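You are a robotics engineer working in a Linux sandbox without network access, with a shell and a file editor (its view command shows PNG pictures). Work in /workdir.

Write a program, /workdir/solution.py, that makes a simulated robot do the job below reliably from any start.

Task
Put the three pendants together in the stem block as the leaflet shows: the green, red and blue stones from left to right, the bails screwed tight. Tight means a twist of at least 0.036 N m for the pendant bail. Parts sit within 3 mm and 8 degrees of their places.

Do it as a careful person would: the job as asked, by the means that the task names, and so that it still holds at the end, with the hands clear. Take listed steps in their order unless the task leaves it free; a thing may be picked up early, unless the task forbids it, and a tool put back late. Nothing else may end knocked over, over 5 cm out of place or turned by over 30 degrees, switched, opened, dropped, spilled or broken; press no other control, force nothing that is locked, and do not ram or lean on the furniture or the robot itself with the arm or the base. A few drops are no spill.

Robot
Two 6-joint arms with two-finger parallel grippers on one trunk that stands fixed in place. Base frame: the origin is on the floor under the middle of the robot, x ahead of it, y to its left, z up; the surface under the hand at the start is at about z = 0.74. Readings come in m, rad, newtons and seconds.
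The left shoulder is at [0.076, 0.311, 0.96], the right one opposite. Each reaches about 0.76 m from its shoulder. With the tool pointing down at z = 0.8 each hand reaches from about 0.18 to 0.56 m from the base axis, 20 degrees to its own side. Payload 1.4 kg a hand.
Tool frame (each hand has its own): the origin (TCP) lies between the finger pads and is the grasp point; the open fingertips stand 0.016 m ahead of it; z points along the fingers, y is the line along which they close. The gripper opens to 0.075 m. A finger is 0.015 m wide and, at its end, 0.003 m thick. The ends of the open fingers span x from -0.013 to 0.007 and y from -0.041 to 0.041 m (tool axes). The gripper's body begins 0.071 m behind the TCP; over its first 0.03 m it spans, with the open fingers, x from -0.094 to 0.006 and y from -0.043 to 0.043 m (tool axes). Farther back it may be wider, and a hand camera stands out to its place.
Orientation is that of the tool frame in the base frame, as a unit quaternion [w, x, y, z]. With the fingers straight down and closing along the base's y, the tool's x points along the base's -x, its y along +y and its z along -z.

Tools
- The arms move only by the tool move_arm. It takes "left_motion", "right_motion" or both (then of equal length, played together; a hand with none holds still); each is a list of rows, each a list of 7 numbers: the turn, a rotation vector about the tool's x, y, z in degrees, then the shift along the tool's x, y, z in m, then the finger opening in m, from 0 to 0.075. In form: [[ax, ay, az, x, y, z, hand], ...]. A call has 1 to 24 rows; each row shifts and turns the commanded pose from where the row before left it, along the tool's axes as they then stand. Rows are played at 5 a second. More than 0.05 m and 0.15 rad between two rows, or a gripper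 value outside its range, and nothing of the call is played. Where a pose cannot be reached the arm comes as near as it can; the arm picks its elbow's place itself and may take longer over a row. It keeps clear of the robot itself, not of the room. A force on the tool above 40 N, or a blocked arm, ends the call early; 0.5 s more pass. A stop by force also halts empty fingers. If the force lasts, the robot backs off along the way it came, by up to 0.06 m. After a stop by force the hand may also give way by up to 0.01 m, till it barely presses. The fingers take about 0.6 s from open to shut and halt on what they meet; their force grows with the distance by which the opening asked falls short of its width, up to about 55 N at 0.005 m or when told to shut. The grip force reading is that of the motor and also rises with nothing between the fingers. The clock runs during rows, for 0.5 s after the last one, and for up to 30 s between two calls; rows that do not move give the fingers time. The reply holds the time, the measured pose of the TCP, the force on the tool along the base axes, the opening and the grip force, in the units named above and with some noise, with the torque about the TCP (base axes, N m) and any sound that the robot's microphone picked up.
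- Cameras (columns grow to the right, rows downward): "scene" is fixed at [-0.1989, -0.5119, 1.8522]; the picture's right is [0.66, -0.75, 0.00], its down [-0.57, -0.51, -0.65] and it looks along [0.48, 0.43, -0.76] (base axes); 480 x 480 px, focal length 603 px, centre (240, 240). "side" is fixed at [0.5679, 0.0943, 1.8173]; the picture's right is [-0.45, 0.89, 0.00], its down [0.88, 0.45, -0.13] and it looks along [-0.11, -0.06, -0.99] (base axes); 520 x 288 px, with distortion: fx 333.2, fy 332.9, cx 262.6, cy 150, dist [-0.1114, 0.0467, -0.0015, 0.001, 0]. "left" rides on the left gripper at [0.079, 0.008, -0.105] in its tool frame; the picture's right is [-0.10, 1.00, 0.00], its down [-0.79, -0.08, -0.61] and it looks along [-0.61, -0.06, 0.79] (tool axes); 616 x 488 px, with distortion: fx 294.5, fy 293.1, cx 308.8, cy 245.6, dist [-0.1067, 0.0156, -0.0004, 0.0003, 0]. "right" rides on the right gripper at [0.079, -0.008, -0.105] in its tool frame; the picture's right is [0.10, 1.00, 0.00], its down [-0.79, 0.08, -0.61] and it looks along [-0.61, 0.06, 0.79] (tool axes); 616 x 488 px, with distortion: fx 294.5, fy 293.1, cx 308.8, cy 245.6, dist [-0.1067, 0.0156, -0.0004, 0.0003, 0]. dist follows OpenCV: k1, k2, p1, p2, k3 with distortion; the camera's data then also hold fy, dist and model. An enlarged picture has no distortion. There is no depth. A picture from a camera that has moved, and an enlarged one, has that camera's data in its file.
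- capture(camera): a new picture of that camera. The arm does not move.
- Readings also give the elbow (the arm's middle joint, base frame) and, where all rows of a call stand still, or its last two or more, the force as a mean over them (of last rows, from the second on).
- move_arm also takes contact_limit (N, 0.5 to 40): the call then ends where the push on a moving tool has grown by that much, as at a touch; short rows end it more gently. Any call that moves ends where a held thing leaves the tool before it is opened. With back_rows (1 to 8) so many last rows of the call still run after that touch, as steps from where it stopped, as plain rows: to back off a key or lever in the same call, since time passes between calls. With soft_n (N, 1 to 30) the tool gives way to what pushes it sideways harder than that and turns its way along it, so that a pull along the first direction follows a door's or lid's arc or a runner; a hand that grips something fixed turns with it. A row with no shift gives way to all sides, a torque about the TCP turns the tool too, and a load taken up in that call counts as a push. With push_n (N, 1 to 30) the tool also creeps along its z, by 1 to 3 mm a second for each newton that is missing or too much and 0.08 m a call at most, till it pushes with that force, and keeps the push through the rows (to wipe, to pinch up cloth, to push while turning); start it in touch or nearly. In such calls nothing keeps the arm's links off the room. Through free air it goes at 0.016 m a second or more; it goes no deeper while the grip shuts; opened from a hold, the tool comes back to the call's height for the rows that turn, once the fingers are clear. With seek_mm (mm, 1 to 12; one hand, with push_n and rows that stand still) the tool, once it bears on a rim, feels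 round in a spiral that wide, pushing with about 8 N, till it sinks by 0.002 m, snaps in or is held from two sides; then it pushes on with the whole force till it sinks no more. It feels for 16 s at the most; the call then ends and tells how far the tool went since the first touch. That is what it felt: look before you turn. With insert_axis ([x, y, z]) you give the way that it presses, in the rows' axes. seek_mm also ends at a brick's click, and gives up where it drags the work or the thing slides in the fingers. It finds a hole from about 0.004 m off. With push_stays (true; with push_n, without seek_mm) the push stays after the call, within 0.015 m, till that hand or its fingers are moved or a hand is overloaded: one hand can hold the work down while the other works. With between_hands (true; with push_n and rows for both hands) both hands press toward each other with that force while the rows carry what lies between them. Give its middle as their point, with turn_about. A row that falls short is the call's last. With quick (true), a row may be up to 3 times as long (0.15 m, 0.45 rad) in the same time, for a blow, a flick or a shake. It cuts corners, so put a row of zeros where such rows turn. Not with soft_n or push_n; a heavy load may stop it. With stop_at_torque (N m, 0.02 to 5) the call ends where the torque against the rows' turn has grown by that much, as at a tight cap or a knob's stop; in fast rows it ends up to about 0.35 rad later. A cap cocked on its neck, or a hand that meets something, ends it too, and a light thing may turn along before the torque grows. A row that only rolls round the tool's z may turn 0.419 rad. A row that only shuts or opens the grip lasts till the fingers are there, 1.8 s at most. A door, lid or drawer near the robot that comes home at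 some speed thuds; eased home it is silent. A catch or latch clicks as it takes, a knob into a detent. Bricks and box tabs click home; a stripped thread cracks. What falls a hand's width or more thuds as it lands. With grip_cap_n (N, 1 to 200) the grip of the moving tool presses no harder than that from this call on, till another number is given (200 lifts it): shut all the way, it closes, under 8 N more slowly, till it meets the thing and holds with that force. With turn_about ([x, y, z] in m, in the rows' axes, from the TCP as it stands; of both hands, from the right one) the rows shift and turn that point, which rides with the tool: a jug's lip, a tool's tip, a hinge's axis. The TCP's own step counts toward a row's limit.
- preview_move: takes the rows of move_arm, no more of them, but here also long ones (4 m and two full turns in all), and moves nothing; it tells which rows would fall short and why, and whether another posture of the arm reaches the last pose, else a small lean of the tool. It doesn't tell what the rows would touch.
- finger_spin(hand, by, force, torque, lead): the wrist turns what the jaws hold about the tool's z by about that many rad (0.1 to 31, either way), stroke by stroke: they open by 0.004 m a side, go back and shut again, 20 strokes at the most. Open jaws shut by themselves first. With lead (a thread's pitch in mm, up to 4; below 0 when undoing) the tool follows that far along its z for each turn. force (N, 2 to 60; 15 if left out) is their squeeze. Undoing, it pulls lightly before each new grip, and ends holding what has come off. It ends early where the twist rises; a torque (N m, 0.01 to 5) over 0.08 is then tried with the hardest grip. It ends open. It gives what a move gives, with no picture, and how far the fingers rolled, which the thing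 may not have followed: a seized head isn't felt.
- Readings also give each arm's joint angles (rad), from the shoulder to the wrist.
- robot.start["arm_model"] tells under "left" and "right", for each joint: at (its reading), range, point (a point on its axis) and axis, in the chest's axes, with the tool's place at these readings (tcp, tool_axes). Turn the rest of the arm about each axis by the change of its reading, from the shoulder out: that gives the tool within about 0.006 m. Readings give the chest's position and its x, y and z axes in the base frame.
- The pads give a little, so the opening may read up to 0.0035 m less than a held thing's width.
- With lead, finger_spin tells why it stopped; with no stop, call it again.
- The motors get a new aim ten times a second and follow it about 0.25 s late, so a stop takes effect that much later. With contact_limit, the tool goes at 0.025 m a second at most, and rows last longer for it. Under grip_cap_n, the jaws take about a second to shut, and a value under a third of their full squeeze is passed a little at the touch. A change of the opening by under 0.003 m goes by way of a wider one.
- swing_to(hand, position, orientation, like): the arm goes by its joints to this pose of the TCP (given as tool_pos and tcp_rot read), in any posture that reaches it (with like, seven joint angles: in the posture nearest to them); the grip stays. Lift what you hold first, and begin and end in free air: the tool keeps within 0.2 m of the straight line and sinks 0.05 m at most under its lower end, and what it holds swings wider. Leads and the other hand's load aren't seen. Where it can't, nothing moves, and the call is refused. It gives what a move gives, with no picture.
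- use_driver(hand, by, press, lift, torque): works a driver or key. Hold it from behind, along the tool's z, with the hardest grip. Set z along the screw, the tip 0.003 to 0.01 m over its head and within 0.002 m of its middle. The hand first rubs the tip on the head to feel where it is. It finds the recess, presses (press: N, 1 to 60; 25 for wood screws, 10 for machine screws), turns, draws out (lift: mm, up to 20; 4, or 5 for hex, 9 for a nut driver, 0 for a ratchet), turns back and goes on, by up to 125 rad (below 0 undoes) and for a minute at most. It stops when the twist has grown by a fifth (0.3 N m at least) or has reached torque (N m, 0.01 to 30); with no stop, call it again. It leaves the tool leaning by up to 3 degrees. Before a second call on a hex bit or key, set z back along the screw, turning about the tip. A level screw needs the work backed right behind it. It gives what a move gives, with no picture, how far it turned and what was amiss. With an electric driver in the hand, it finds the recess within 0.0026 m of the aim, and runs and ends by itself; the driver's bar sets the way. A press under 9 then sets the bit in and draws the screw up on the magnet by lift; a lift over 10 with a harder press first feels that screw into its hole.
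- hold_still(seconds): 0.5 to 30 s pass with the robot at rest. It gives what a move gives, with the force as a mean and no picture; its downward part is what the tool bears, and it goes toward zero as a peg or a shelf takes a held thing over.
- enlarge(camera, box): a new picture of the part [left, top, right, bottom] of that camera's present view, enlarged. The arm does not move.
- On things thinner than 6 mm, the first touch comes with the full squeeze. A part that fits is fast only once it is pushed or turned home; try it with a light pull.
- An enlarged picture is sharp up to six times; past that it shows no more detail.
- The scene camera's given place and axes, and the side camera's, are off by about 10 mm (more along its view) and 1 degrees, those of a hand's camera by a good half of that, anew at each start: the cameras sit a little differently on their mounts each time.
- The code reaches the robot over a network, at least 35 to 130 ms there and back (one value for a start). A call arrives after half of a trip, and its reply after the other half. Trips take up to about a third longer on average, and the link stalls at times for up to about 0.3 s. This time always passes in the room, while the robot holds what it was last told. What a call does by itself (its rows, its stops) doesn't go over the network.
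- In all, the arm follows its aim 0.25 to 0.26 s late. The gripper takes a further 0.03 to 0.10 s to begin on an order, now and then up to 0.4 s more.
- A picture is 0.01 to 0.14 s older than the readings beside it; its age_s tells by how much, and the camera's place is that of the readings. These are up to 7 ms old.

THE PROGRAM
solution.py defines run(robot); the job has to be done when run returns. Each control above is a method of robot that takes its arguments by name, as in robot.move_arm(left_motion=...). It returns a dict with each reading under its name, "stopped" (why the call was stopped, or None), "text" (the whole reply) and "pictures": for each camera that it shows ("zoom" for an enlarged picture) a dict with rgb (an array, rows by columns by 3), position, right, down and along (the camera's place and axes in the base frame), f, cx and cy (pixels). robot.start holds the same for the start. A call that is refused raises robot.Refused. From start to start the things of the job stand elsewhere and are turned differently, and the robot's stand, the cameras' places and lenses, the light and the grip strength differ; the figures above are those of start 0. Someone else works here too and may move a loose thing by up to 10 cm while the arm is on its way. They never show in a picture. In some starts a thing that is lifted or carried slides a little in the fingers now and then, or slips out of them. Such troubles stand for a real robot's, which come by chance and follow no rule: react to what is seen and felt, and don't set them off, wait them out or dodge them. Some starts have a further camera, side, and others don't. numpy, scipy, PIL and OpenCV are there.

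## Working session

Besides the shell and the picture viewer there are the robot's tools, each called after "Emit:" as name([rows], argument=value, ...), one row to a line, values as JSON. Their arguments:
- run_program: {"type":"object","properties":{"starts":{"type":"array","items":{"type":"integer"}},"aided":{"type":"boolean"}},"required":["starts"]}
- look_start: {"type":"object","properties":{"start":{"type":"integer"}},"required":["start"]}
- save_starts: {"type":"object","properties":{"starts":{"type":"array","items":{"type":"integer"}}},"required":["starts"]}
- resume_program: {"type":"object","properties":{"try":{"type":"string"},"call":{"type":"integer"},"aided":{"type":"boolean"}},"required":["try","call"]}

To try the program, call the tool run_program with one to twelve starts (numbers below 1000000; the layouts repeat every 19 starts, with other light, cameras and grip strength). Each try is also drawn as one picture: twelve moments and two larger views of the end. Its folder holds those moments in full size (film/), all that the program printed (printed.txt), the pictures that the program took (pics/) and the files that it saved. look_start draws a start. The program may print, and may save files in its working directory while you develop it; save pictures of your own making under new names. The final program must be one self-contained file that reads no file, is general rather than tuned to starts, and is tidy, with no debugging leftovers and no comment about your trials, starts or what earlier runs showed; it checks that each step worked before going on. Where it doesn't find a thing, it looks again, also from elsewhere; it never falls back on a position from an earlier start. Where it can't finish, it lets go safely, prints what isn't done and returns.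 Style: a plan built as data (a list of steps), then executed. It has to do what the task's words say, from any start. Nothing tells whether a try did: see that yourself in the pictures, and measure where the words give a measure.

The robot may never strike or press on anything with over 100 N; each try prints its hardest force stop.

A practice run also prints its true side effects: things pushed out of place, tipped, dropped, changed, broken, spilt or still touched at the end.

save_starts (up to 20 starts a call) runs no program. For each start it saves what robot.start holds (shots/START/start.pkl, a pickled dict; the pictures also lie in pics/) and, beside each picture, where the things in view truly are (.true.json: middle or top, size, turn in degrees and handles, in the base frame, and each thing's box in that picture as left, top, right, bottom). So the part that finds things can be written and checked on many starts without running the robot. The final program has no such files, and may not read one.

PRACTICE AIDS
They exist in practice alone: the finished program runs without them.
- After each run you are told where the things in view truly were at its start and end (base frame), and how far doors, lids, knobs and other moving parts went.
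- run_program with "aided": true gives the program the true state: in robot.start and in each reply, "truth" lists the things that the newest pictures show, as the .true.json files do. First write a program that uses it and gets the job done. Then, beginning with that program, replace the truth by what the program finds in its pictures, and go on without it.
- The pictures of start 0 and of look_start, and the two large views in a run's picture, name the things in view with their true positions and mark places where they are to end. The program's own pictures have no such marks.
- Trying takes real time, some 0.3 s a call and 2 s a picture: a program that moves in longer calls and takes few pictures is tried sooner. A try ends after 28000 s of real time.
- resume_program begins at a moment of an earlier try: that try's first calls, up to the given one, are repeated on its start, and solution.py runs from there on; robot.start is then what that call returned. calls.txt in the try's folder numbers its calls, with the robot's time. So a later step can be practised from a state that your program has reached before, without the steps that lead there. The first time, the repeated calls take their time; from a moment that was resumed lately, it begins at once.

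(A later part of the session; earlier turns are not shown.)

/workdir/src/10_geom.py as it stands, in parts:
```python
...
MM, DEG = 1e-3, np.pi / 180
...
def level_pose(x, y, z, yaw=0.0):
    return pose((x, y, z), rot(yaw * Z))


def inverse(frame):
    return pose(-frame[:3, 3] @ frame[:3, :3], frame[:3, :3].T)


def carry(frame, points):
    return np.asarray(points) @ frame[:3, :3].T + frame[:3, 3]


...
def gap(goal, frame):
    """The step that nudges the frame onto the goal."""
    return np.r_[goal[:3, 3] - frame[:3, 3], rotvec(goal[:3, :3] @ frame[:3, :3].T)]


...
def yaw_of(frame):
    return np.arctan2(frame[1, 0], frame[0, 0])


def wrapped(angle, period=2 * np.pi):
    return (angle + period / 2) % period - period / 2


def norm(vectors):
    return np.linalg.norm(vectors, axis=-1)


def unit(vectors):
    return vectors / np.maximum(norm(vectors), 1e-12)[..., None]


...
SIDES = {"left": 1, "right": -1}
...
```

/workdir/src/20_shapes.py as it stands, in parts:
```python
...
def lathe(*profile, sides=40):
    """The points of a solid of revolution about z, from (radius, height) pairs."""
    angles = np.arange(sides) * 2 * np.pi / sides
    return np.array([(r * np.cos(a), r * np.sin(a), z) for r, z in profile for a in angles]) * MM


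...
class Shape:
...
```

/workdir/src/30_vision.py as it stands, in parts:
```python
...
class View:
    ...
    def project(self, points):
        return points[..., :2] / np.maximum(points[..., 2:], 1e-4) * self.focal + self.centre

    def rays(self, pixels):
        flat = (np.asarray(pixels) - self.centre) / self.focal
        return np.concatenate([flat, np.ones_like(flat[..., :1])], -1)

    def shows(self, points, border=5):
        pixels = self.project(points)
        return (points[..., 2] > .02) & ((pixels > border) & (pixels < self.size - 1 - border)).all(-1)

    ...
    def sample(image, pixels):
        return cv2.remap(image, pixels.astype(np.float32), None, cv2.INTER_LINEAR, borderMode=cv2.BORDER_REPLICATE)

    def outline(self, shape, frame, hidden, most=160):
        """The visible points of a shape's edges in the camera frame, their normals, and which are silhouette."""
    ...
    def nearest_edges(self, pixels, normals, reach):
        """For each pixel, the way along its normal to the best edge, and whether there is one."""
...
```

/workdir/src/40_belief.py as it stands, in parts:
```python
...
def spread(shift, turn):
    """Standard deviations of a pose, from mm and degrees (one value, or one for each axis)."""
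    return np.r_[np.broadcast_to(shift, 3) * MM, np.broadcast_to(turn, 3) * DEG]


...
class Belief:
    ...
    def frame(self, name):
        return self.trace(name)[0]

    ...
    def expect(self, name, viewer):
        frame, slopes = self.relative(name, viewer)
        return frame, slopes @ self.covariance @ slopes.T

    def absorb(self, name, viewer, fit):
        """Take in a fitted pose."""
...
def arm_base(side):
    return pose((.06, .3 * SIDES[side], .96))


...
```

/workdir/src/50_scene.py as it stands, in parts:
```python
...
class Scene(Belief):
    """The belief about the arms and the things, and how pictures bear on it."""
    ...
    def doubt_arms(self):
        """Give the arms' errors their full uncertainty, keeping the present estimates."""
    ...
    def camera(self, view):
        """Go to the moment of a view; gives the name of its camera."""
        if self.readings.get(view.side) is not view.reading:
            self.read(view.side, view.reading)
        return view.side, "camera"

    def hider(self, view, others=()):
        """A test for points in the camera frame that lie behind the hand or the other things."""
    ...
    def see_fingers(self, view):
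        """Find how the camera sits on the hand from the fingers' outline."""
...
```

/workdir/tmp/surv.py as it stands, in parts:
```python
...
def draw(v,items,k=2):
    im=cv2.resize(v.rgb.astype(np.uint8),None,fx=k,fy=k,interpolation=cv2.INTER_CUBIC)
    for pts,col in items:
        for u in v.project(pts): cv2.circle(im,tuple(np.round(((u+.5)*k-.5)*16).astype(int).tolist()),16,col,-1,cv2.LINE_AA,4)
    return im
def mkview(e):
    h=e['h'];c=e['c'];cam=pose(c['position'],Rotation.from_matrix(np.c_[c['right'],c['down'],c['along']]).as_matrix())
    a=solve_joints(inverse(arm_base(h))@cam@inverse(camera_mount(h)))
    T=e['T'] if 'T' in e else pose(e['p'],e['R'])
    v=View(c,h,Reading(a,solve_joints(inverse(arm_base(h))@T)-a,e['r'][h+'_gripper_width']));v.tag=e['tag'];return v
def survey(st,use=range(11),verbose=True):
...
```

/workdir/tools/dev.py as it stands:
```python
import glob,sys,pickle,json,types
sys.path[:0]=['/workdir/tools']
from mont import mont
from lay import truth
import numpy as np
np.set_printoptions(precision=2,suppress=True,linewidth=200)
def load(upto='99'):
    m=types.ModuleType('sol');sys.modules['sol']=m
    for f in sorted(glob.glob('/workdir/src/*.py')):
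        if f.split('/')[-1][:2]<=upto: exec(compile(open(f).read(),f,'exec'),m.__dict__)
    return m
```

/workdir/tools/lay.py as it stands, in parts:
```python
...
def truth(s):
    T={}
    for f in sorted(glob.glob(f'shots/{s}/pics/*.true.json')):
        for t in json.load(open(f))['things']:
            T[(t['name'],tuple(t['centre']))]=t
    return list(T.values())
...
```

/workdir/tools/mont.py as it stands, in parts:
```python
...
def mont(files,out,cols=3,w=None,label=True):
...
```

View /workdir/tmp/m.png

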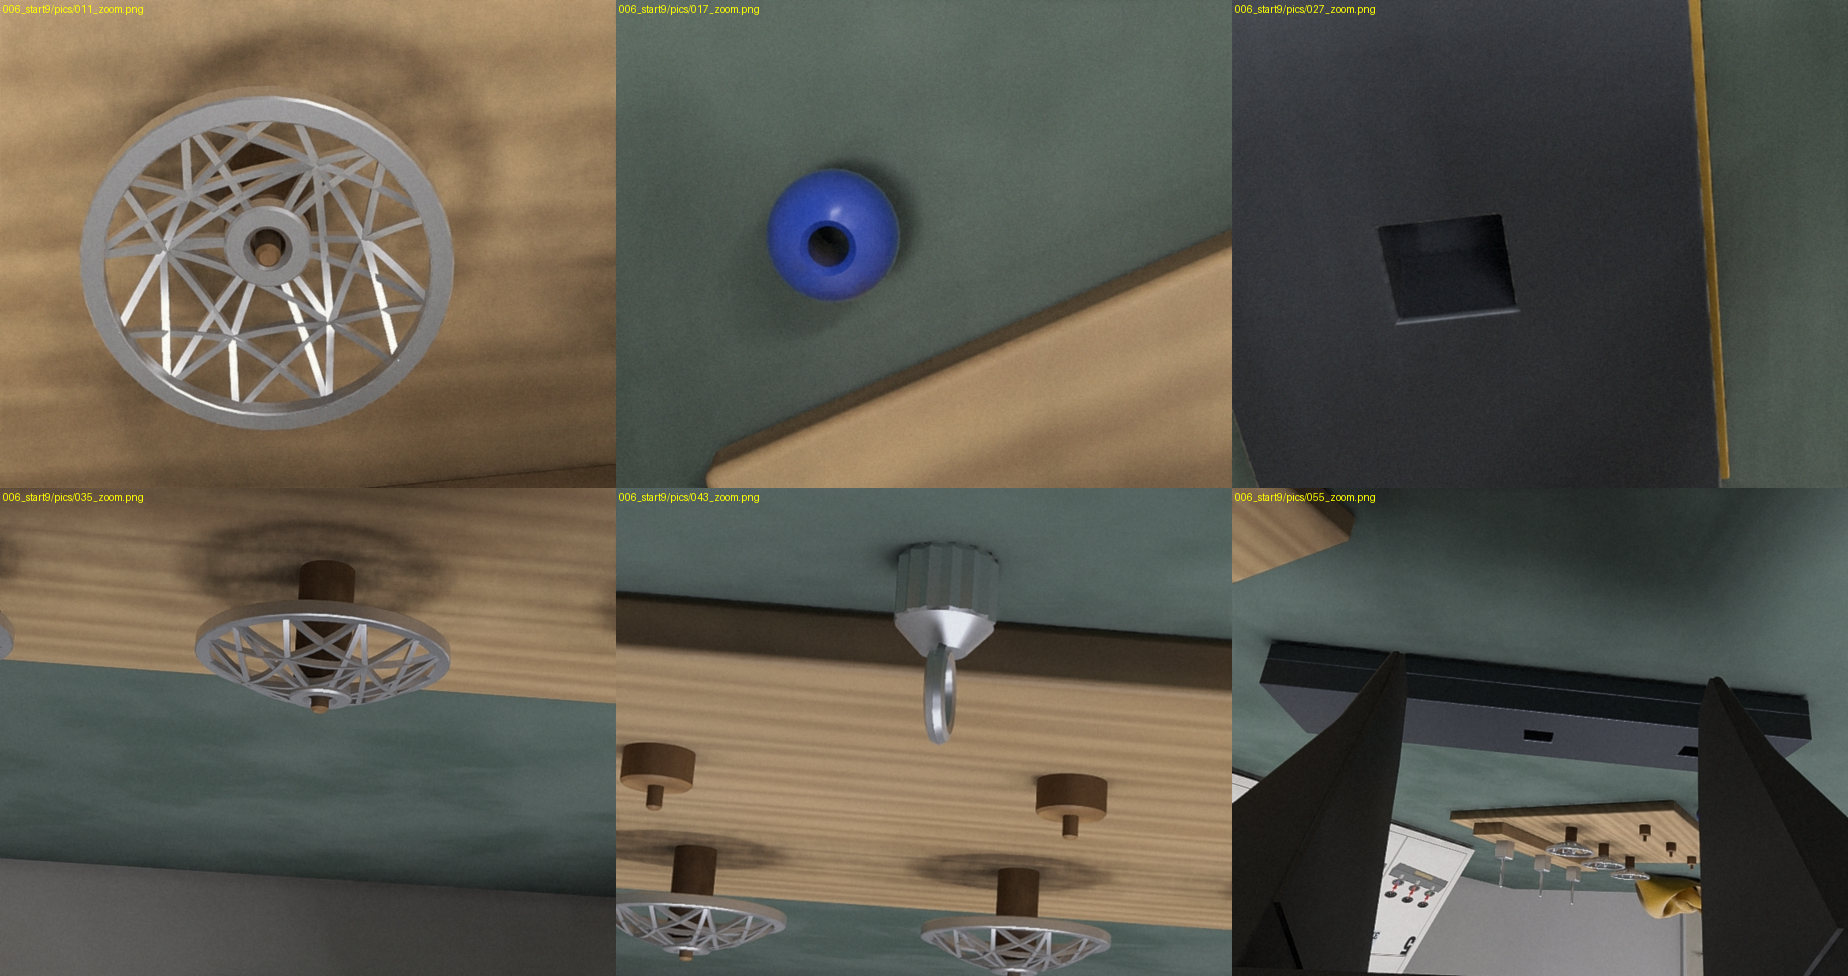

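```bash
cd /workdir && cat > tmp/parts.py <<'EOF'
import sys;sys.path.insert(0,'tmp')
from surv import *
import copy
def und(e):
    c=e['c']
    if 'dist' in c:
        K=np.array([[c['f'],0,c['cx']-.5],[0,c['fy'],c['cy']-.5],[0,0,1]]);K2=K.copy();K2[1,1]=K[0,0]
        e=dict(e,c=dict(c,rgb=cv2.undistort(c['rgb'],K,c['dist'],None,K2)))
    return mkview(e)
def pics(run): return [e for e in pickle.load(open(f'runs/{run}/log.pkl','rb'))[1] if e['k']=='pic']
sc=Scene();F=[und(e) for e in pics('009_start9') if e['r'][e['h']+'_gripper_width']>.07 and e['c']['f']>500]
W=[und(e) for e in pics('005_start9')[::2] if 'dist' in e['c']]
for v in F: print(sc.see_fingers(v),sc.last_fit.support)
sc.add('left board',BOARD,level_pose(.53,.27,TABLE,-90*DEG),spread((35,35,0),(0,0,8)))
sc.add('right board',BOARD,level_pose(.53,-.25,TABLE,-90*DEG),spread((35,35,0),(0,0,8)))
for k in range(2):
    if k:
        sc.add('block',BLOCK,level_pose(.437,-.021,TABLE,148*DEG),spread((15,15,0),(0,0,4)));sc.doubt_arms()
        for v in F: sc.see_fingers(v)
    print([int(sc.see(v,n)) for v in W for n in [v.side+' board']+['block']*k])
C=[und(e) for e in pics('006_start9')]
def circ(r,z): return lathe((r,z))
def ring(R,r,z):
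    a=np.arange(24)*np.pi/12
    return lathe(*[(R+r*np.cos(b),r*np.sin(b)) for b in np.linspace(-np.pi/2,np.pi/2,5)],sides=24)[:,[0,2,1]]+z*MM*Z
def cup(p): return Shape([lathe((p['R'],4.5),(p['R'],4.5-p['t']),(p['hr'],4.5-p['H']))],[circ(p['R'],4.5),circ(p['r'],4.5),circ(p['hr'],4.5-p['H']+p['ht'])])
def dome(p): return Shape([lathe((p['R'],-4.5),(p['R'],-4.5+p['t']),(p['hr'],-4.5+p['H']))],[circ(p['R'],-4.5+p['t']),circ(p['r'],-4.5+p['t']),circ(p['hr'],-4.5+p['H'])])
def stem(p): return Shape([np.r_[box(p['w'],p['w'],p['b'],p['top']-p['c']),box(p['w']-2*p['c'],p['w']-2*p['c'],p['b'],p['top'])],lathe((p['r'],p['top']),(p['r'],p['L']-p['tc']),(p['r']-p['tc'],p['L']))],[box(p['w']-2*p['c'],p['w']-2*p['c'],p['top'],p['top'])])
def stone(p): return Shape([lathe(*[(p['R']*np.cos(a),p['R']*np.sin(a)) for a in np.linspace(-1,1,15)*np.arccos(p['h']/p['R'])])],[circ(p['h'],np.sqrt(p['R']**2-p['h']**2))])
def bail(p): return Shape([lathe((p['R'],-12),(p['R'],-12+p['h']),(p['r'],-12+p['h2'])),ring(p['RR'],p['rr'],p['rz'])])
T=truth(9)
def tr(name,near):
    t=min([t for t in T if name in t['name']],key=lambda t:norm(np.array(t['centre'][:2])-near));return t
b=tr('block',(0,0));G=sc.values['block']@inverse(level_pose(*b['centre'][:2],TABLE,b['yaw']*DEG))
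def at(name,near,z): t=tr(name,near);return G@level_pose(*t['centre'][:2],z,t['yaw']*DEG)
def aimed(v,z):
    e=sc.frame(sc.camera(v));d=e[:3,:3]@v.rays(v.size/2);return (e[:3,3]+d*(z-e[2,3])/d[2])[:2]
J=dict(stem=(stem,dict(w=12,b=-12,top=1,c=.7,r=1.6,L=25,tc=.7),'pendant stem',.774,[1,3]),cup=(cup,dict(R=20,t=2,r=17.5,hr=4.8,H=9,ht=2),'dome',.7655,[5,7]),
 stone=(stone,dict(R=6.5,h=2.75),'blue',.746,[9,11]),dome=(dome,dict(R=20,t=2,r=17.5,hr=4.8,H=9),'dome',.7665,[17,19]),bail=(bail,dict(R=6,h=9,r=3,h2=12.5,RR=4.8,rr=1.1,rz=6),'bail',.752,[21,23]),bail2=(bail,dict(R=6,h=9,r=3,h2=12.5,RR=4.8,rr=1.1,rz=6),'bail',.761,[25,27]))
ims=[]
for key,(mk,p,name,z,idx) in J.items():
    s1=copy.deepcopy(sc);s1.shapes=dict(sc.shapes);s1.add('x',mk(p),at(name,aimed(C[idx[0]],z),z),spread((3,3,.3),(1,1,5)))
    for i in idx:
        for n in sc.shapes: s1.see(C[i-1],n)
        s1.see(C[i],'x',.3)
    fr=s1.values['x']
    def cost(p,show=False):
        s=copy.deepcopy(sc);s.shapes=dict(sc.shapes);s.add('x',mk(p),fr,spread((1,1,.3),(1,1,5)));c=0
        for i in idx:
            v=C[i]
            if (i,0) not in cache: cache[i,0]=[(n,s.last_fit) for n in sc.shapes if s.see(C[i-1],n)]
            else:
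                for n,f in cache[i,0]: s.absorb(n,s.camera(C[i-1]),f)
            s.see(v,'x',0);f=s.last_fit;pts,nr,_=v.outline(s.shapes['x'],f.frame,s.hider(v),400);w,ok=v.nearest_edges(v.project(pts),nr,3)
            c+=np.mean(np.where(ok,w**2/(w**2+1),1))+.003*f.surprise**2
            if show:
                im=draw(v,[(pts,(255,255,0))]);u=(v.project(f.frame[:3,3])*2).astype(int);ims.append(cv2.getRectSubPix(im,(800,760),tuple(u.tolist())));print(key,f.support,f.surprise,s.values['x'][2,3])
        return c
    cache={};best=cost(p)
    for step in(.4,.2,.1,.05):
        for k in p:
            for d in(step,-step):
                for _ in range(4):
                    q=dict(p);q[k]+=d;c=cost(q)
                    if c<best-.001: best,p=c,q
                    else: break
    print(key,{k:round(v,2) for k,v in p.items()},cost(p,True))
mont(ims,'tmp/m.png',4,480)
EOF
time python tmp/parts.py
```

```text
True 0.8125
True 0.75
[1, 1, 1, 1, 1, 0, 0, 0, 1, 1, 1, 1, 0, 0, 0, 1, 1, 0, 1, 1, 1, 0, 1, 1, 0, 1, 1, 1, 1, 1, 1, 1]
[1, 1, 1, 1, 1, 1, 1, 1, 0, 1, 1, 1, 1, 1, 0, 0, 1, 0, 1, 1, 1, 1, 1, 1, 1, 0, 1, 1, 1, 1, 1, 1, 1, 0, 1, 1, 1, 1, 1, 1, 1, 1, 0, 1, 1, 1, 1, 1, 0, 1, 1, 1, 1, 1, 1, 1, 1, 1, 1, 1, 1, 1, 1, 1]
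stem 0.7625 1.358764283543839 0.7740258965143952
stem 0.7625 1.0422838531427578 0.7740037701789724
stem {'w': 12, 'b': -12.2, 'top': 1, 'c': 1.05, 'r': 1.2, 'L': 25.4, 'tc': 0.7} 0.7906079012324229
cup 0.7625 3.9815068913992087 0.7660962422941305
cup 0.83125 2.410678316878263 0.7661971791452877
cup {'R': 20.8, 't': 2.1, 'r': 17.5, 'hr': 4.95, 'H': 9.6, 'ht': 2.3} 0.6895518301857385
stone 0.975 3.244296477086298 0.7463371752744072
stone 0.9407407407407408 5.8153183618182025 0.7463371752744072
stone {'R': 6.95, 'h': 2.85} 0.6289407620757606
dome 0.85625 1.5472332606019306 0.7674997918003981
dome 0.89375 1.1785166573927166 0.7674455908205263
dome {'R': 20.6, 't': 2.05, 'r': 18.0, 'hr': 4.7, 'H': 8.8} 0.500031259355346
bail 0.8591549295774648 2.0568400797321678 0.7519720193862341
bail 0.93125 1.8469216157590302 0.7518783780351219
bail {'R': 6.4, 'h': 9, 'r': 3.25, 'h2': 12.5, 'RR': 5.4, 'rr': 1.1, 'rz': 6} 0.5567654582190072
bail2 0.9375 1.881886198456415 0.7612173460551649
bail2 0.94375 3.29282820777909 0.7615493965319132
bail2 {'R': 6.5, 'h': 8.05, 'r': 2.85, 'h2': 12.1, 'RR': 4.8, 'rr': 1.3, 'rz': 5.75} 0.5557191497669838
real	0m39.137s
user	1m14.012s
sys	0m0.630s
```

View /workdir/tmp/m.png

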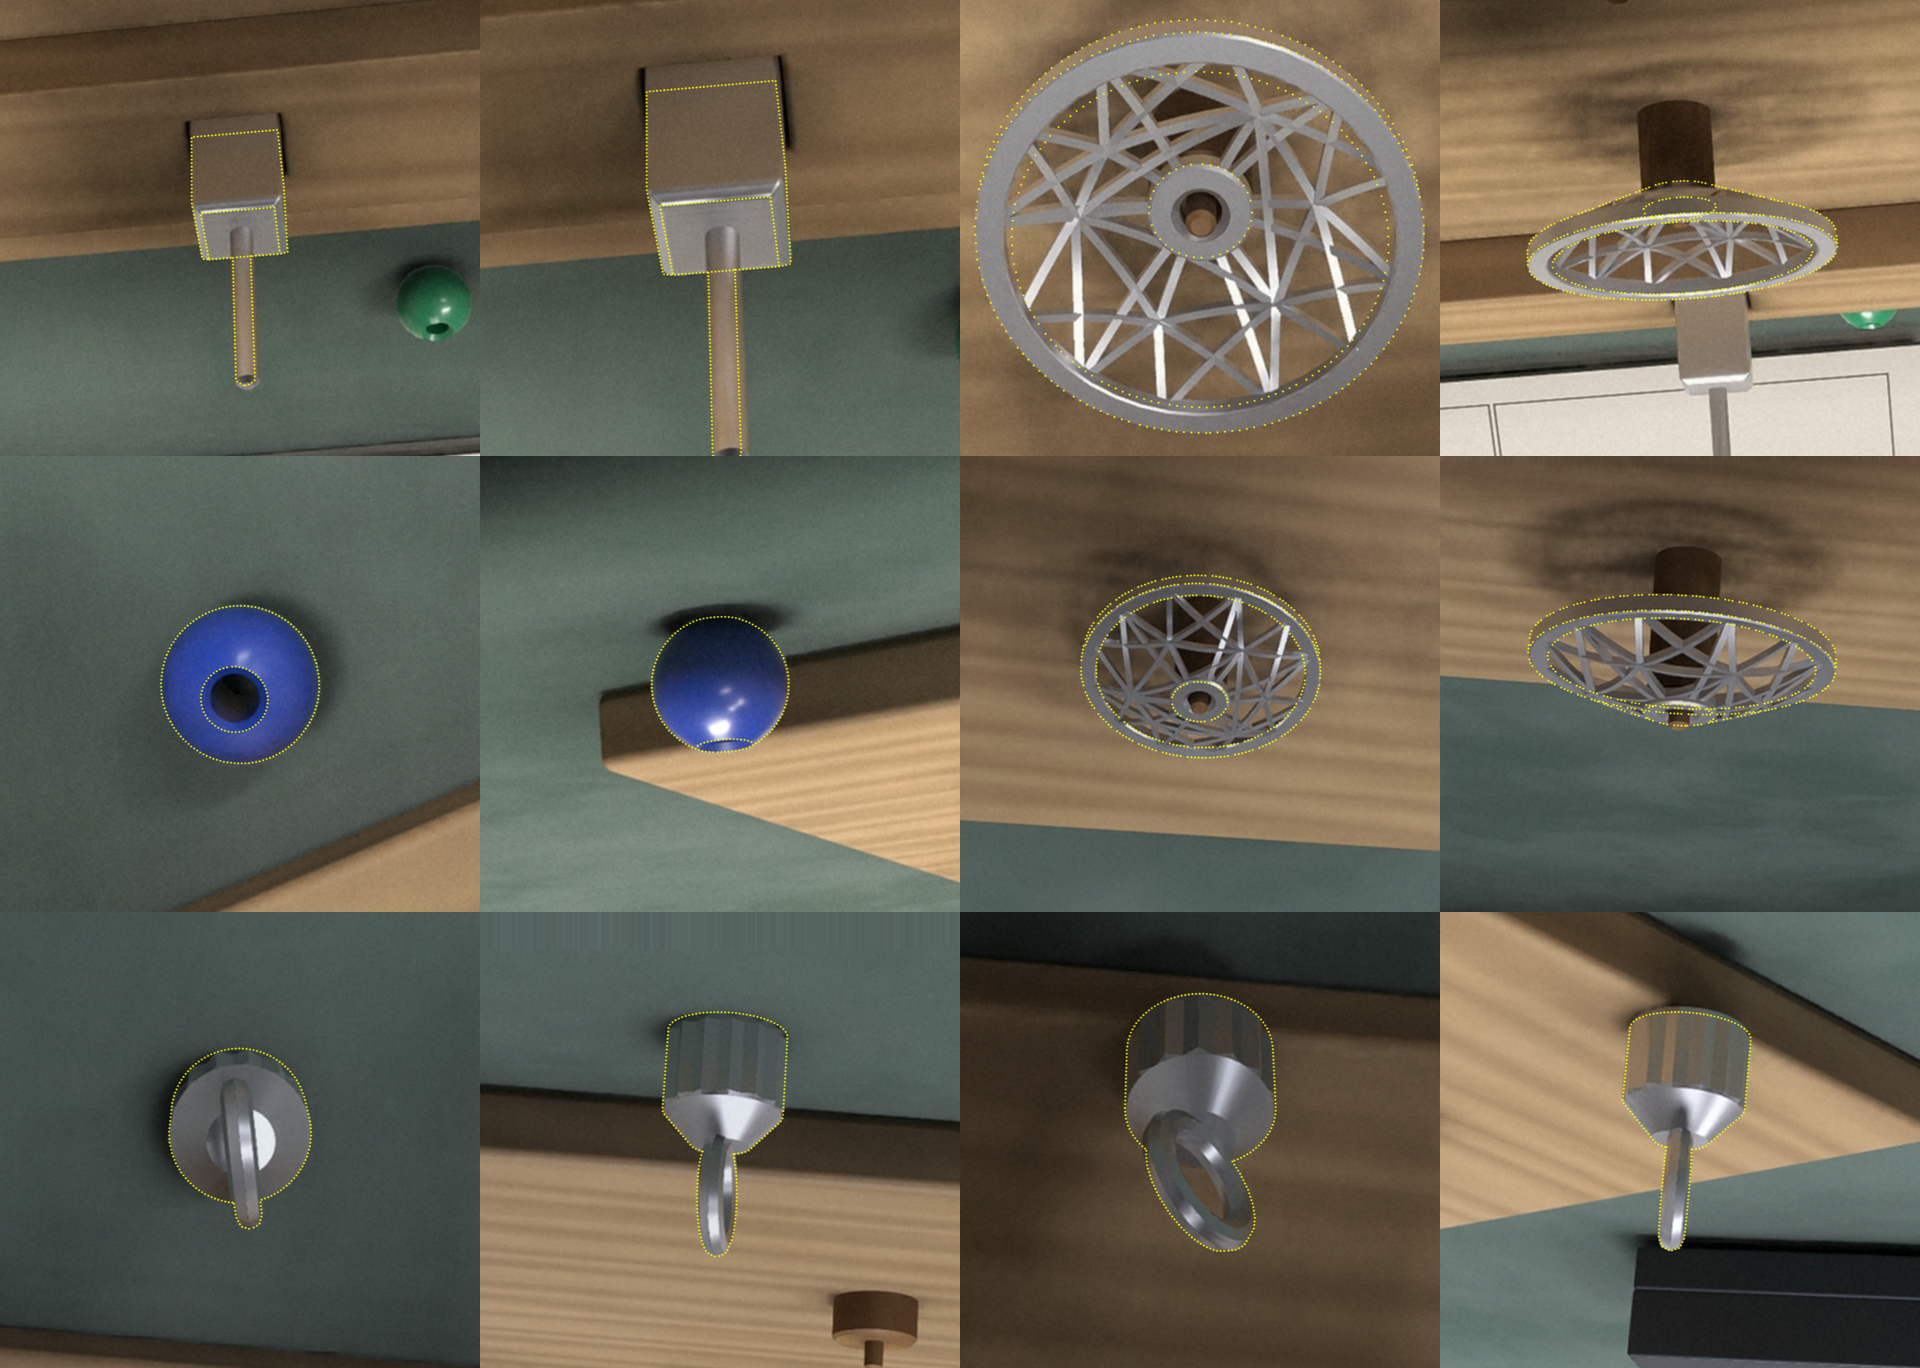

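```bash
cd /workdir && cat > tmp/zc.py <<'EOF'
import sys;sys.path.insert(0,'tmp')
from surv import *
P=[e for e in pickle.load(open(f'runs/006_start9/log.pkl','rb'))[1] if e['k']=='pic']
for a,b in zip(P[:-1],P[1:]):
    w,z=a['c'],b['c']
    if 'dist' not in w or 'dist' in z: continue
    u,v=np.meshgrid(np.arange(616),np.arange(488));r=np.dstack([(u+.5-z['cx'])/z['f'],(v+.5-z['cy'])/z['f'],np.ones_like(u)]).reshape(-1,3)
    K=np.array([[w['f'],0,w['cx']-.5],[0,w['fy'],w['cy']-.5],[0,0,1]])
    m=cv2.projectPoints(r,np.zeros(3),np.zeros(3),K,w['dist'])[0].reshape(488,616,2).astype(np.float32)
    A=cv2.remap(w['rgb'].mean(2).astype(np.float32),m,None,cv2.INTER_CUBIC);B=cv2.GaussianBlur(z['rgb'].mean(2).astype(np.float32),None,.6*z['f']/294)
    try: cc,M=cv2.findTransformECC(B,A,np.eye(2,3,dtype=np.float32),cv2.MOTION_AFFINE,(3,200,1e-6))
    except cv2.error: continue
    print(a['h'],z['f'],z['cx'],z['cy'],round(cc,3),(M[:,:2]-np.eye(2)).ravel()*100,(M@[308,244,1]-[308,244])*294/z['f'],(z['position']-w['position'])*1e3)
for st in(9,0,2,13): print([(t['name'],t['size']) for t in truth(st) if 'dome' in t['name'] or 'bead' in t['name']][:3])
EOF
python tmp/zc.py; grep -v "^$" runs/006_start9/log.txt | cut -c1-150 | head -12
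```

```text
left 1155.6 279.0 262.2 0.993 [-0.12  0.1   0.08 -0.35] [ 0.1 -0.1] [0. 0. 0.]
left 1732.0 262.1 271.4 0.927 [-0.62  1.25  0.01 -0.23] [ 0.12 -0.09] [0. 0. 0.]
left 1247.1 325.1 725.0 0.964 [ 0.1  -0.07  0.19 -0.02] [0.01 0.13] [0. 0. 0.]
left 1296.7 268.8 221.8 0.991 [ 0.15 -0.15  0.15 -0.32] [ 0.05 -0.07] [0. 0. 0.]
left 1749.4 363.8 298.4 0.987 [ 1.25 -1.12 -0.76 -0.69] [0.26 0.17] [0. 0. 0.]
left 1754.9 324.8 232.3 0.981 [ 0.06  0.09  0.24 -2.37] [-0.    0.26] [0. 0. 0.]
left 1748.5 367.3 105.2 0.988 [ 0.3  -0.44  1.34 -1.42] [-0.09 -0.69] [-0.2 -0.2  0.1]
left 1727.9 387.0 336.9 0.964 [ 0.18  0.01  0.88 -0.46] [-0.07  0.23] [0.  0.1 0.1]
right 1440.8 379.6 126.5 0.967 [ 0.17 -0.48  0.06 -0.07] [-0.1   0.05] [0.1 0.1 0. ]
right 1308.3 341.2 269.0 0.982 [ 0.31 -0.62  0.11  0.24] [-0.12  0.06] [0. 0. 0.]
right 1732.0 342.5 265.1 0.979 [ 0.13  0.32  0.2  -0.14] [-0.09  0.13] [0. 0. 0.]
right 1730.0 354.3 253.2 0.978 [-0.02  0.15  0.06 -0.3 ] [-0.03  0.13] [0. 0. 0.]
right 1754.9 306.7 280.8 0.979 [ 0.01 -1.17  0.03 -0.2 ] [0.09 0.05] [0. 0. 0.]
right 1752.7 354.8 244.3 0.983 [-0.1   0.09  0.62 -1.25] [0.05 0.1 ] [0. 0. 0.]
right 555.0 324.6 238.6 0.997 [ 0.   -0.31  0.18 -0.09] [ 0.34 -0.03] [0. 0. 0.]
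right 850.0 345.7 131.7 0.998 [ 0.12 -0.06 -0.22 -0.23] [-0.02 -0.01] [0. 0. 0.]
[('pierced dome', [0.04, 0.04, 0.009]), ('green stone bead', [0.013, 0.013, 0.013]), ('pierced dome', [0.04, 0.04, 0.009])]
[('pierced dome', [0.04, 0.04, 0.009]), ('green stone bead', [0.013, 0.013, 0.013]), ('pierced dome', [0.04, 0.04, 0.009])]
[('pierced dome', [0.04, 0.04, 0.009]), ('green stone bead', [0.013, 0.013, 0.013]), ('pierced dome', [0.04, 0.04, 0.009])]
[('pierced dome', [0.04, 0.04, 0.009]), ('green stone bead', [0.013, 0.013, 0.013]), ('pierced dome', [0.04, 0.04, 0.009])]
l swing t=0.9 real 0.9 cmd [0.25 0.47 0.96] err [ 1.1  0.5 -0.9] [-3. 14. -8.  4.  7. 10.] None [3.8, 1.2, 1.9] 0.075 0.1
r swing t=1.8 real 0.9 cmd [ 0.25 -0.42  0.96] err [ 3.7 -3.9  0.1] [ -4.  14. -13.  -5.  -3.   4.] None [3.2, -2.0, 1.6] 0.075 0.1
l go t=3.9 real 2.1 cmd [0.45 0.27 0.88] err [-0.2  1.3  0.9] [  4. -10.  12.  -9.  -7. -10.] None [-7.3, -0.1, -1.6] 0.075 0.1
l go t=5.7 real 1.6 cmd [0.5557 0.27   0.8109] err [-2.5 -1.6  3. ] [ -2. -10.   8.   7.  -3.   1.] None [-4.6, 0.3, -0.1] 0.075 0.1
unreachable [0.5428 0.27   0.9099]
unreachable [0.5094 0.27   0.8629]
l go t=7.7 real 1.7 cmd [0.454  0.27   0.7899] err [ 0.3 -0.7 -5.3] [  2.  21. -14.   7.  -9.  -7.] None [4.1, -0.4, -1.6] 0.075 0.1
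l go t=10.2 real 2.0 cmd [0.4074 0.185  0.7956] err [2.2 6.7 2.4] [  16. -137.  215. -161.   13.   17.] None [-7.1, 2.5, 0.5] 0.075 0.0
l go t=13.1 real 3.2 cmd [0.3416 0.209  0.7709] err [ 1.5  4.2 -7.9] [   8.   46.   55. -153.   15.    9.] None [2.6, -1.5, -2.7] 0.075 0.1
l go t=14.9 real 1.9 cmd [0.36 0.05 0.85] err [1.6 8.4 0.7] [   4.  -82.  125. -109.   40.   20.] None [-4.9, 4.3, 0.1] 0.075 0.0
unreachable [ 0.4265 -0.0145  0.8187]
l go t=16.6 real 1.4 cmd [ 0.4116 -0.0051  0.8   ] err [5.5 7.2 6.2] [   6. -117.  190. -145.   38.    2.] None [-5.3, 3.1, -0.3] 0.075 0.1
```

```bash
cd /workdir && cat > tmp/p4.py <<'EOF'
import sys;sys.path.insert(0,'tmp')
from surv import *
import copy
def circ(r,z): return lathe((r,z))
def cup(p): return Shape([lathe((p['R'],4.5),(p['R'],4.5-p['t']),(p['hr'],4.5-p['H']))],[circ(p['R'],4.5),circ(p['r'],4.5),circ(p['hr'],4.5-p['H']+p['ht'])])
def dome(p): return Shape([lathe((p['R'],-4.5),(p['R'],-4.5+p['t']),(p['hr'],-4.5+p['H']))],[circ(p['R'],-4.5+p['t']),circ(p['r'],-4.5+p['t']),circ(p['hr'],-4.5+p['H'])])
def stone(p): return Shape([lathe(*[(p['R']*np.cos(a),p['R']*np.sin(a)) for a in np.linspace(-1,1,15)*np.arccos(p['h']/p['R'])])],[circ(p['h'],np.sqrt(p['R']**2-p['h']**2))])
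p=dict(R=20,t=2,r=17.5,hr=4.6,H=9,ht=2)
for st in (5,8,13):
    sc,L,W=survey(st,verbose=False)
    for h,mk,y,z in(('left',cup,0,25.5),('right',dome,40,26.5)):
        for e in L:
            if e['h']!=h or e['tag'][4:] not in('0','9','7'): continue
            v=mkview(e);sc.see(v,h+' board')
            if 'tile' in e['tag']:
                for x in SLOTS:
                    sc.add('x',mk(p),level_pose(x*MM,y*MM,z*MM),spread((2,2,.3),(1,1,0)),h+' board')
                    T,C=sc.expect('x',(h,'camera'))
                    if not v.shows(T[:3,3],40): continue
                    d=unit(T[:3,3]);C2=C.copy();C2[:3,:3]+=np.outer(d,d)*.015**2
                    f=v.fit(mk(p),T,C2,sc.hider(v));g=v.fit(mk(p),T,C,sc.hider(v))
                    if f: print(st,h,e['tag'],x,'dist',round(norm(T[:3,3]),3),'scale',round(norm(T[:3,3])/norm(f.frame[:3,3]),3),round(f.support,2),(inverse(sc.frame(h+' board'))@sc.frame((h,'camera'))@g.frame)[:3,3]*1e3)
                del sc.shapes['x']
EOF
python tmp/p4.py
```

```text
5 left tile0 0 dist 0.414 scale 1.031 0.87 [-0.29  0.32 25.68]
5 left tile0 70 dist 0.408 scale 1.028 0.84 [70.07  0.42 25.66]
5 left tile0 -70 dist 0.432 scale 1.031 0.87 [-70.8    0.12  25.61]
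5 left tile0 0 dist 0.414 scale 1.029 0.85 [-0.32  0.24 25.66]
5 right tile0 0 dist 0.479 scale 1.022 0.74 [-0.09 41.08 26.59]
5 right tile0 70 dist 0.462 scale 1.027 0.74 [69.93 41.1  26.64]
5 right tile0 -70 dist 0.506 scale 1.026 0.75 [-70.45  41.05  26.6 ]
5 right tile0 0 dist 0.479 scale 1.025 0.72 [-0.18 41.15 26.65]
5 right tile9 70 dist 0.329 scale 1.03 0.85 [69.59 40.74 26.69]
5 right tile9 -70 dist 0.392 scale 1.03 0.86 [-70.12  40.82  26.58]
5 right tile9 0 dist 0.355 scale 1.032 0.87 [-0.36 41.01 26.7 ]
5 right tile9 70 dist 0.329 scale 1.028 0.86 [70.41 40.98 26.61]
8 left tile0 70 dist 0.437 scale 1.032 0.82 [70.26  0.25 25.66]
8 left tile0 -70 dist 0.427 scale 1.031 0.84 [-70.4    0.31  25.65]
8 left tile0 0 dist 0.426 scale 1.03 0.86 [-0.13  0.29 25.65]
8 left tile0 70 dist 0.437 scale 1.03 0.88 [70.05  0.32 25.62]
8 left tile9 70 dist 0.308 scale 1.032 0.93 [69.97  0.58 25.67]
8 left tile9 0 dist 0.29 scale 1.032 0.91 [ 0.16  0.25 25.77]
8 right tile0 -70 dist 0.453 scale 1.023 0.71 [-70.32  41.12  26.63]
8 right tile0 0 dist 0.44 scale 1.024 0.69 [ 0.41 40.9  26.54]
8 right tile0 70 dist 0.438 scale 1.024 0.74 [70.34 41.03 26.64]
8 right tile0 -70 dist 0.453 scale 1.022 0.7 [-70.13  41.15  26.58]
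8 right tile9 0 dist 0.307 scale 1.027 0.82 [ 0.29 40.97 26.68]
8 right tile9 70 dist 0.302 scale 1.029 0.78 [70.21 40.76 26.7 ]
8 right tile9 -70 dist 0.327 scale 1.026 0.84 [-70.27  41.13  26.65]
8 right tile9 0 dist 0.307 scale 1.028 0.84 [-0.23 40.78 26.73]
13 left tile0 0 dist 0.441 scale 1.029 0.86 [-0.68  0.65 25.66]
13 left tile0 70 dist 0.43 scale 1.032 0.9 [69.96  0.8  25.68]
13 left tile0 -70 dist 0.461 scale 1.027 0.87 [-70.75   0.62  25.64]
13 left tile0 0 dist 0.44 scale 1.029 0.85 [ 0.19 -0.05 25.47]
13 left tile9 0 dist 0.306 scale 1.028 0.92 [-0.08  0.93 25.66]
13 right tile0 -70 dist 0.483 scale 1.023 0.75 [-70.09  40.99  26.53]
13 right tile0 0 dist 0.456 scale 1.022 0.76 [-0.08 41.04 26.64]
13 right tile0 70 dist 0.439 scale 1.026 0.8 [70.38 40.94 26.65]
13 right tile0 -70 dist 0.483 scale 1.02 0.74 [-70.15  40.94  26.56]
13 right tile9 70 dist 0.306 scale 1.031 0.91 [69.6  40.58 26.67]
13 right tile9 -70 dist 0.365 scale 1.029 0.87 [-70.42  40.85  26.63]
13 right tile9 0 dist 0.329 scale 1.03 0.88 [ 0.03 40.9  26.68]
```

```bash
cd /workdir && cat > tmp/p5.py <<'EOF'
import sys;sys.path.insert(0,'tmp')
from surv import *
ims=[]
def plan(sc,v,F,z,rx,ry,k,gs):
    g=np.stack(np.meshgrid(np.arange(*rx,1/k),np.arange(*ry,1/k)),-1);P=carry(inverse(sc.frame(sc.camera(v)))@F,np.dstack([g,np.full(g.shape[:2],z)])*MM)
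    im=(v.sample(v.rgb,v.project(P))*v.shows(P,0)[...,None]).astype(np.uint8)
    for x in range(rx[0],rx[1],gs): cv2.line(im,(int((x-rx[0])*k),0),(int((x-rx[0])*k),8),(255,255,0));cv2.putText(im,str(x),(int((x-rx[0])*k)+2,18),0,.35,(255,255,0))
    for y in range(ry[0],ry[1],gs):
        cv2.putText(im,str(y),(2,int((y-ry[0])*k)),0,.35,(255,255,0))
        for x in range(rx[0],rx[1],gs): im[int((y-ry[0])*k),int((x-rx[0])*k)]=(0,255,255)
    return im
for st in (0,2,4,5,6,8,10,13):
    sc,L,W=survey(st,verbose=False);b=[t for t in truth(st) if 'block' in t['name']][0]
    G=sc.values['block'];print(st,(G[:2,3]-b['centre'][:2])*1e3,round(wrapped(yaw_of(G)/DEG-b['yaw'],180),1),[(sc.values[h,'joints'][:6]*1e3).round() for h in SIDES],[gap(sc.values[h,'base'],arm_base(h))[:2]*1e3 for h in SIDES])
    if st==8:
        for h in SIDES:
            v=[v for v in W if v.side==h and v.tag=='wide9'][0];sc.see(v,h+' board');print(inverse(sc.values[h+' board'])@sc.frame((h,'camera'))[:,3])
            ims.append(plan(sc,v,sc.values[h+' board'],9,(-120,120),(-120,120),2.6,20))
        v=W[9];sc.see(v,'left board');ims.append(plan(sc,v,sc.values['left board'],19,(-120,120),(-120,120),2.6,20))
        for i in(8,0,11): ims.append(plan(sc,W[i],np.eye(4),740,(0,1200),(-600,600),.52,100))
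mont(ims,'tmp/m.png',3)
EOF
python tmp/p5.py
```

```text
0 [-7.98  3.64] 0.1 [array([ 14.,   9.,   0.,  49., -21.,   9.]), array([ 18.,   5.,  -3.,  21., -30., -28.])] [array([0.4 , 2.75]), array([ 0.04, -2.63])]
2 [-21.49 -17.51] -3.2 [array([-54.,  12.,  -4.,  30.,   7., -47.]), array([-55., -15.,  12., 162.,  41.,  31.])] [array([-1.56,  3.9 ]), array([ 3.21, -3.37])]
4 [ 3.34 10.08] 1.6 [array([  9.,  11.,   4.,  22.,  30., -54.]), array([ 16.,  25.,  -5., -31.,  15.,  -3.])] [array([1.79, 0.25]), array([-1.97, -0.93])]
5 [-7.31 15.37] 1.8 [array([ 18.,   9.,   2.,  59.,  32., -38.]), array([ 33.,   8., -12., -22., -18.,  10.])] [array([ 1.29, -2.07]), array([-1.18,  1.3 ])]
6 [ 0.55 12.54] 1.6 [array([ 32.,   7.,  -1.,  34., -21., -51.]), array([ 23.,   4.,  -0., -41.,  17.,  68.])] [array([ 0.47, -0.46]), array([-0.61, -0.05])]
8 [5.25 6.42] 1.3 [array([14.,  1., -9.,  8., 10., -4.]), array([ 20.,   4.,  -3., -34., -10., -11.])] [array([0.1 , 1.52]), array([-0.67, -1.95])]
[-0.04 -0.16  0.26  1.  ]
[ 0.06 -0.16  0.26  1.  ]
10 [ 9.27 -5.94] -1.3 [array([-30.,   7.,  -6., -59.,  42.,  10.]), array([-27.,   2.,   2., -10.,  35., -50.])] [array([-0.73,  2.23]), array([-0.04, -2.36])]
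13 [0.99 0.44] 0.2 [array([ -7.,  21., -31.,  17.,  16.,  -7.]), array([  4.,   0.,  11., -15.,   2.,  11.])] [array([-0.34,  2.4 ]), array([-0.03, -2.55])]
```

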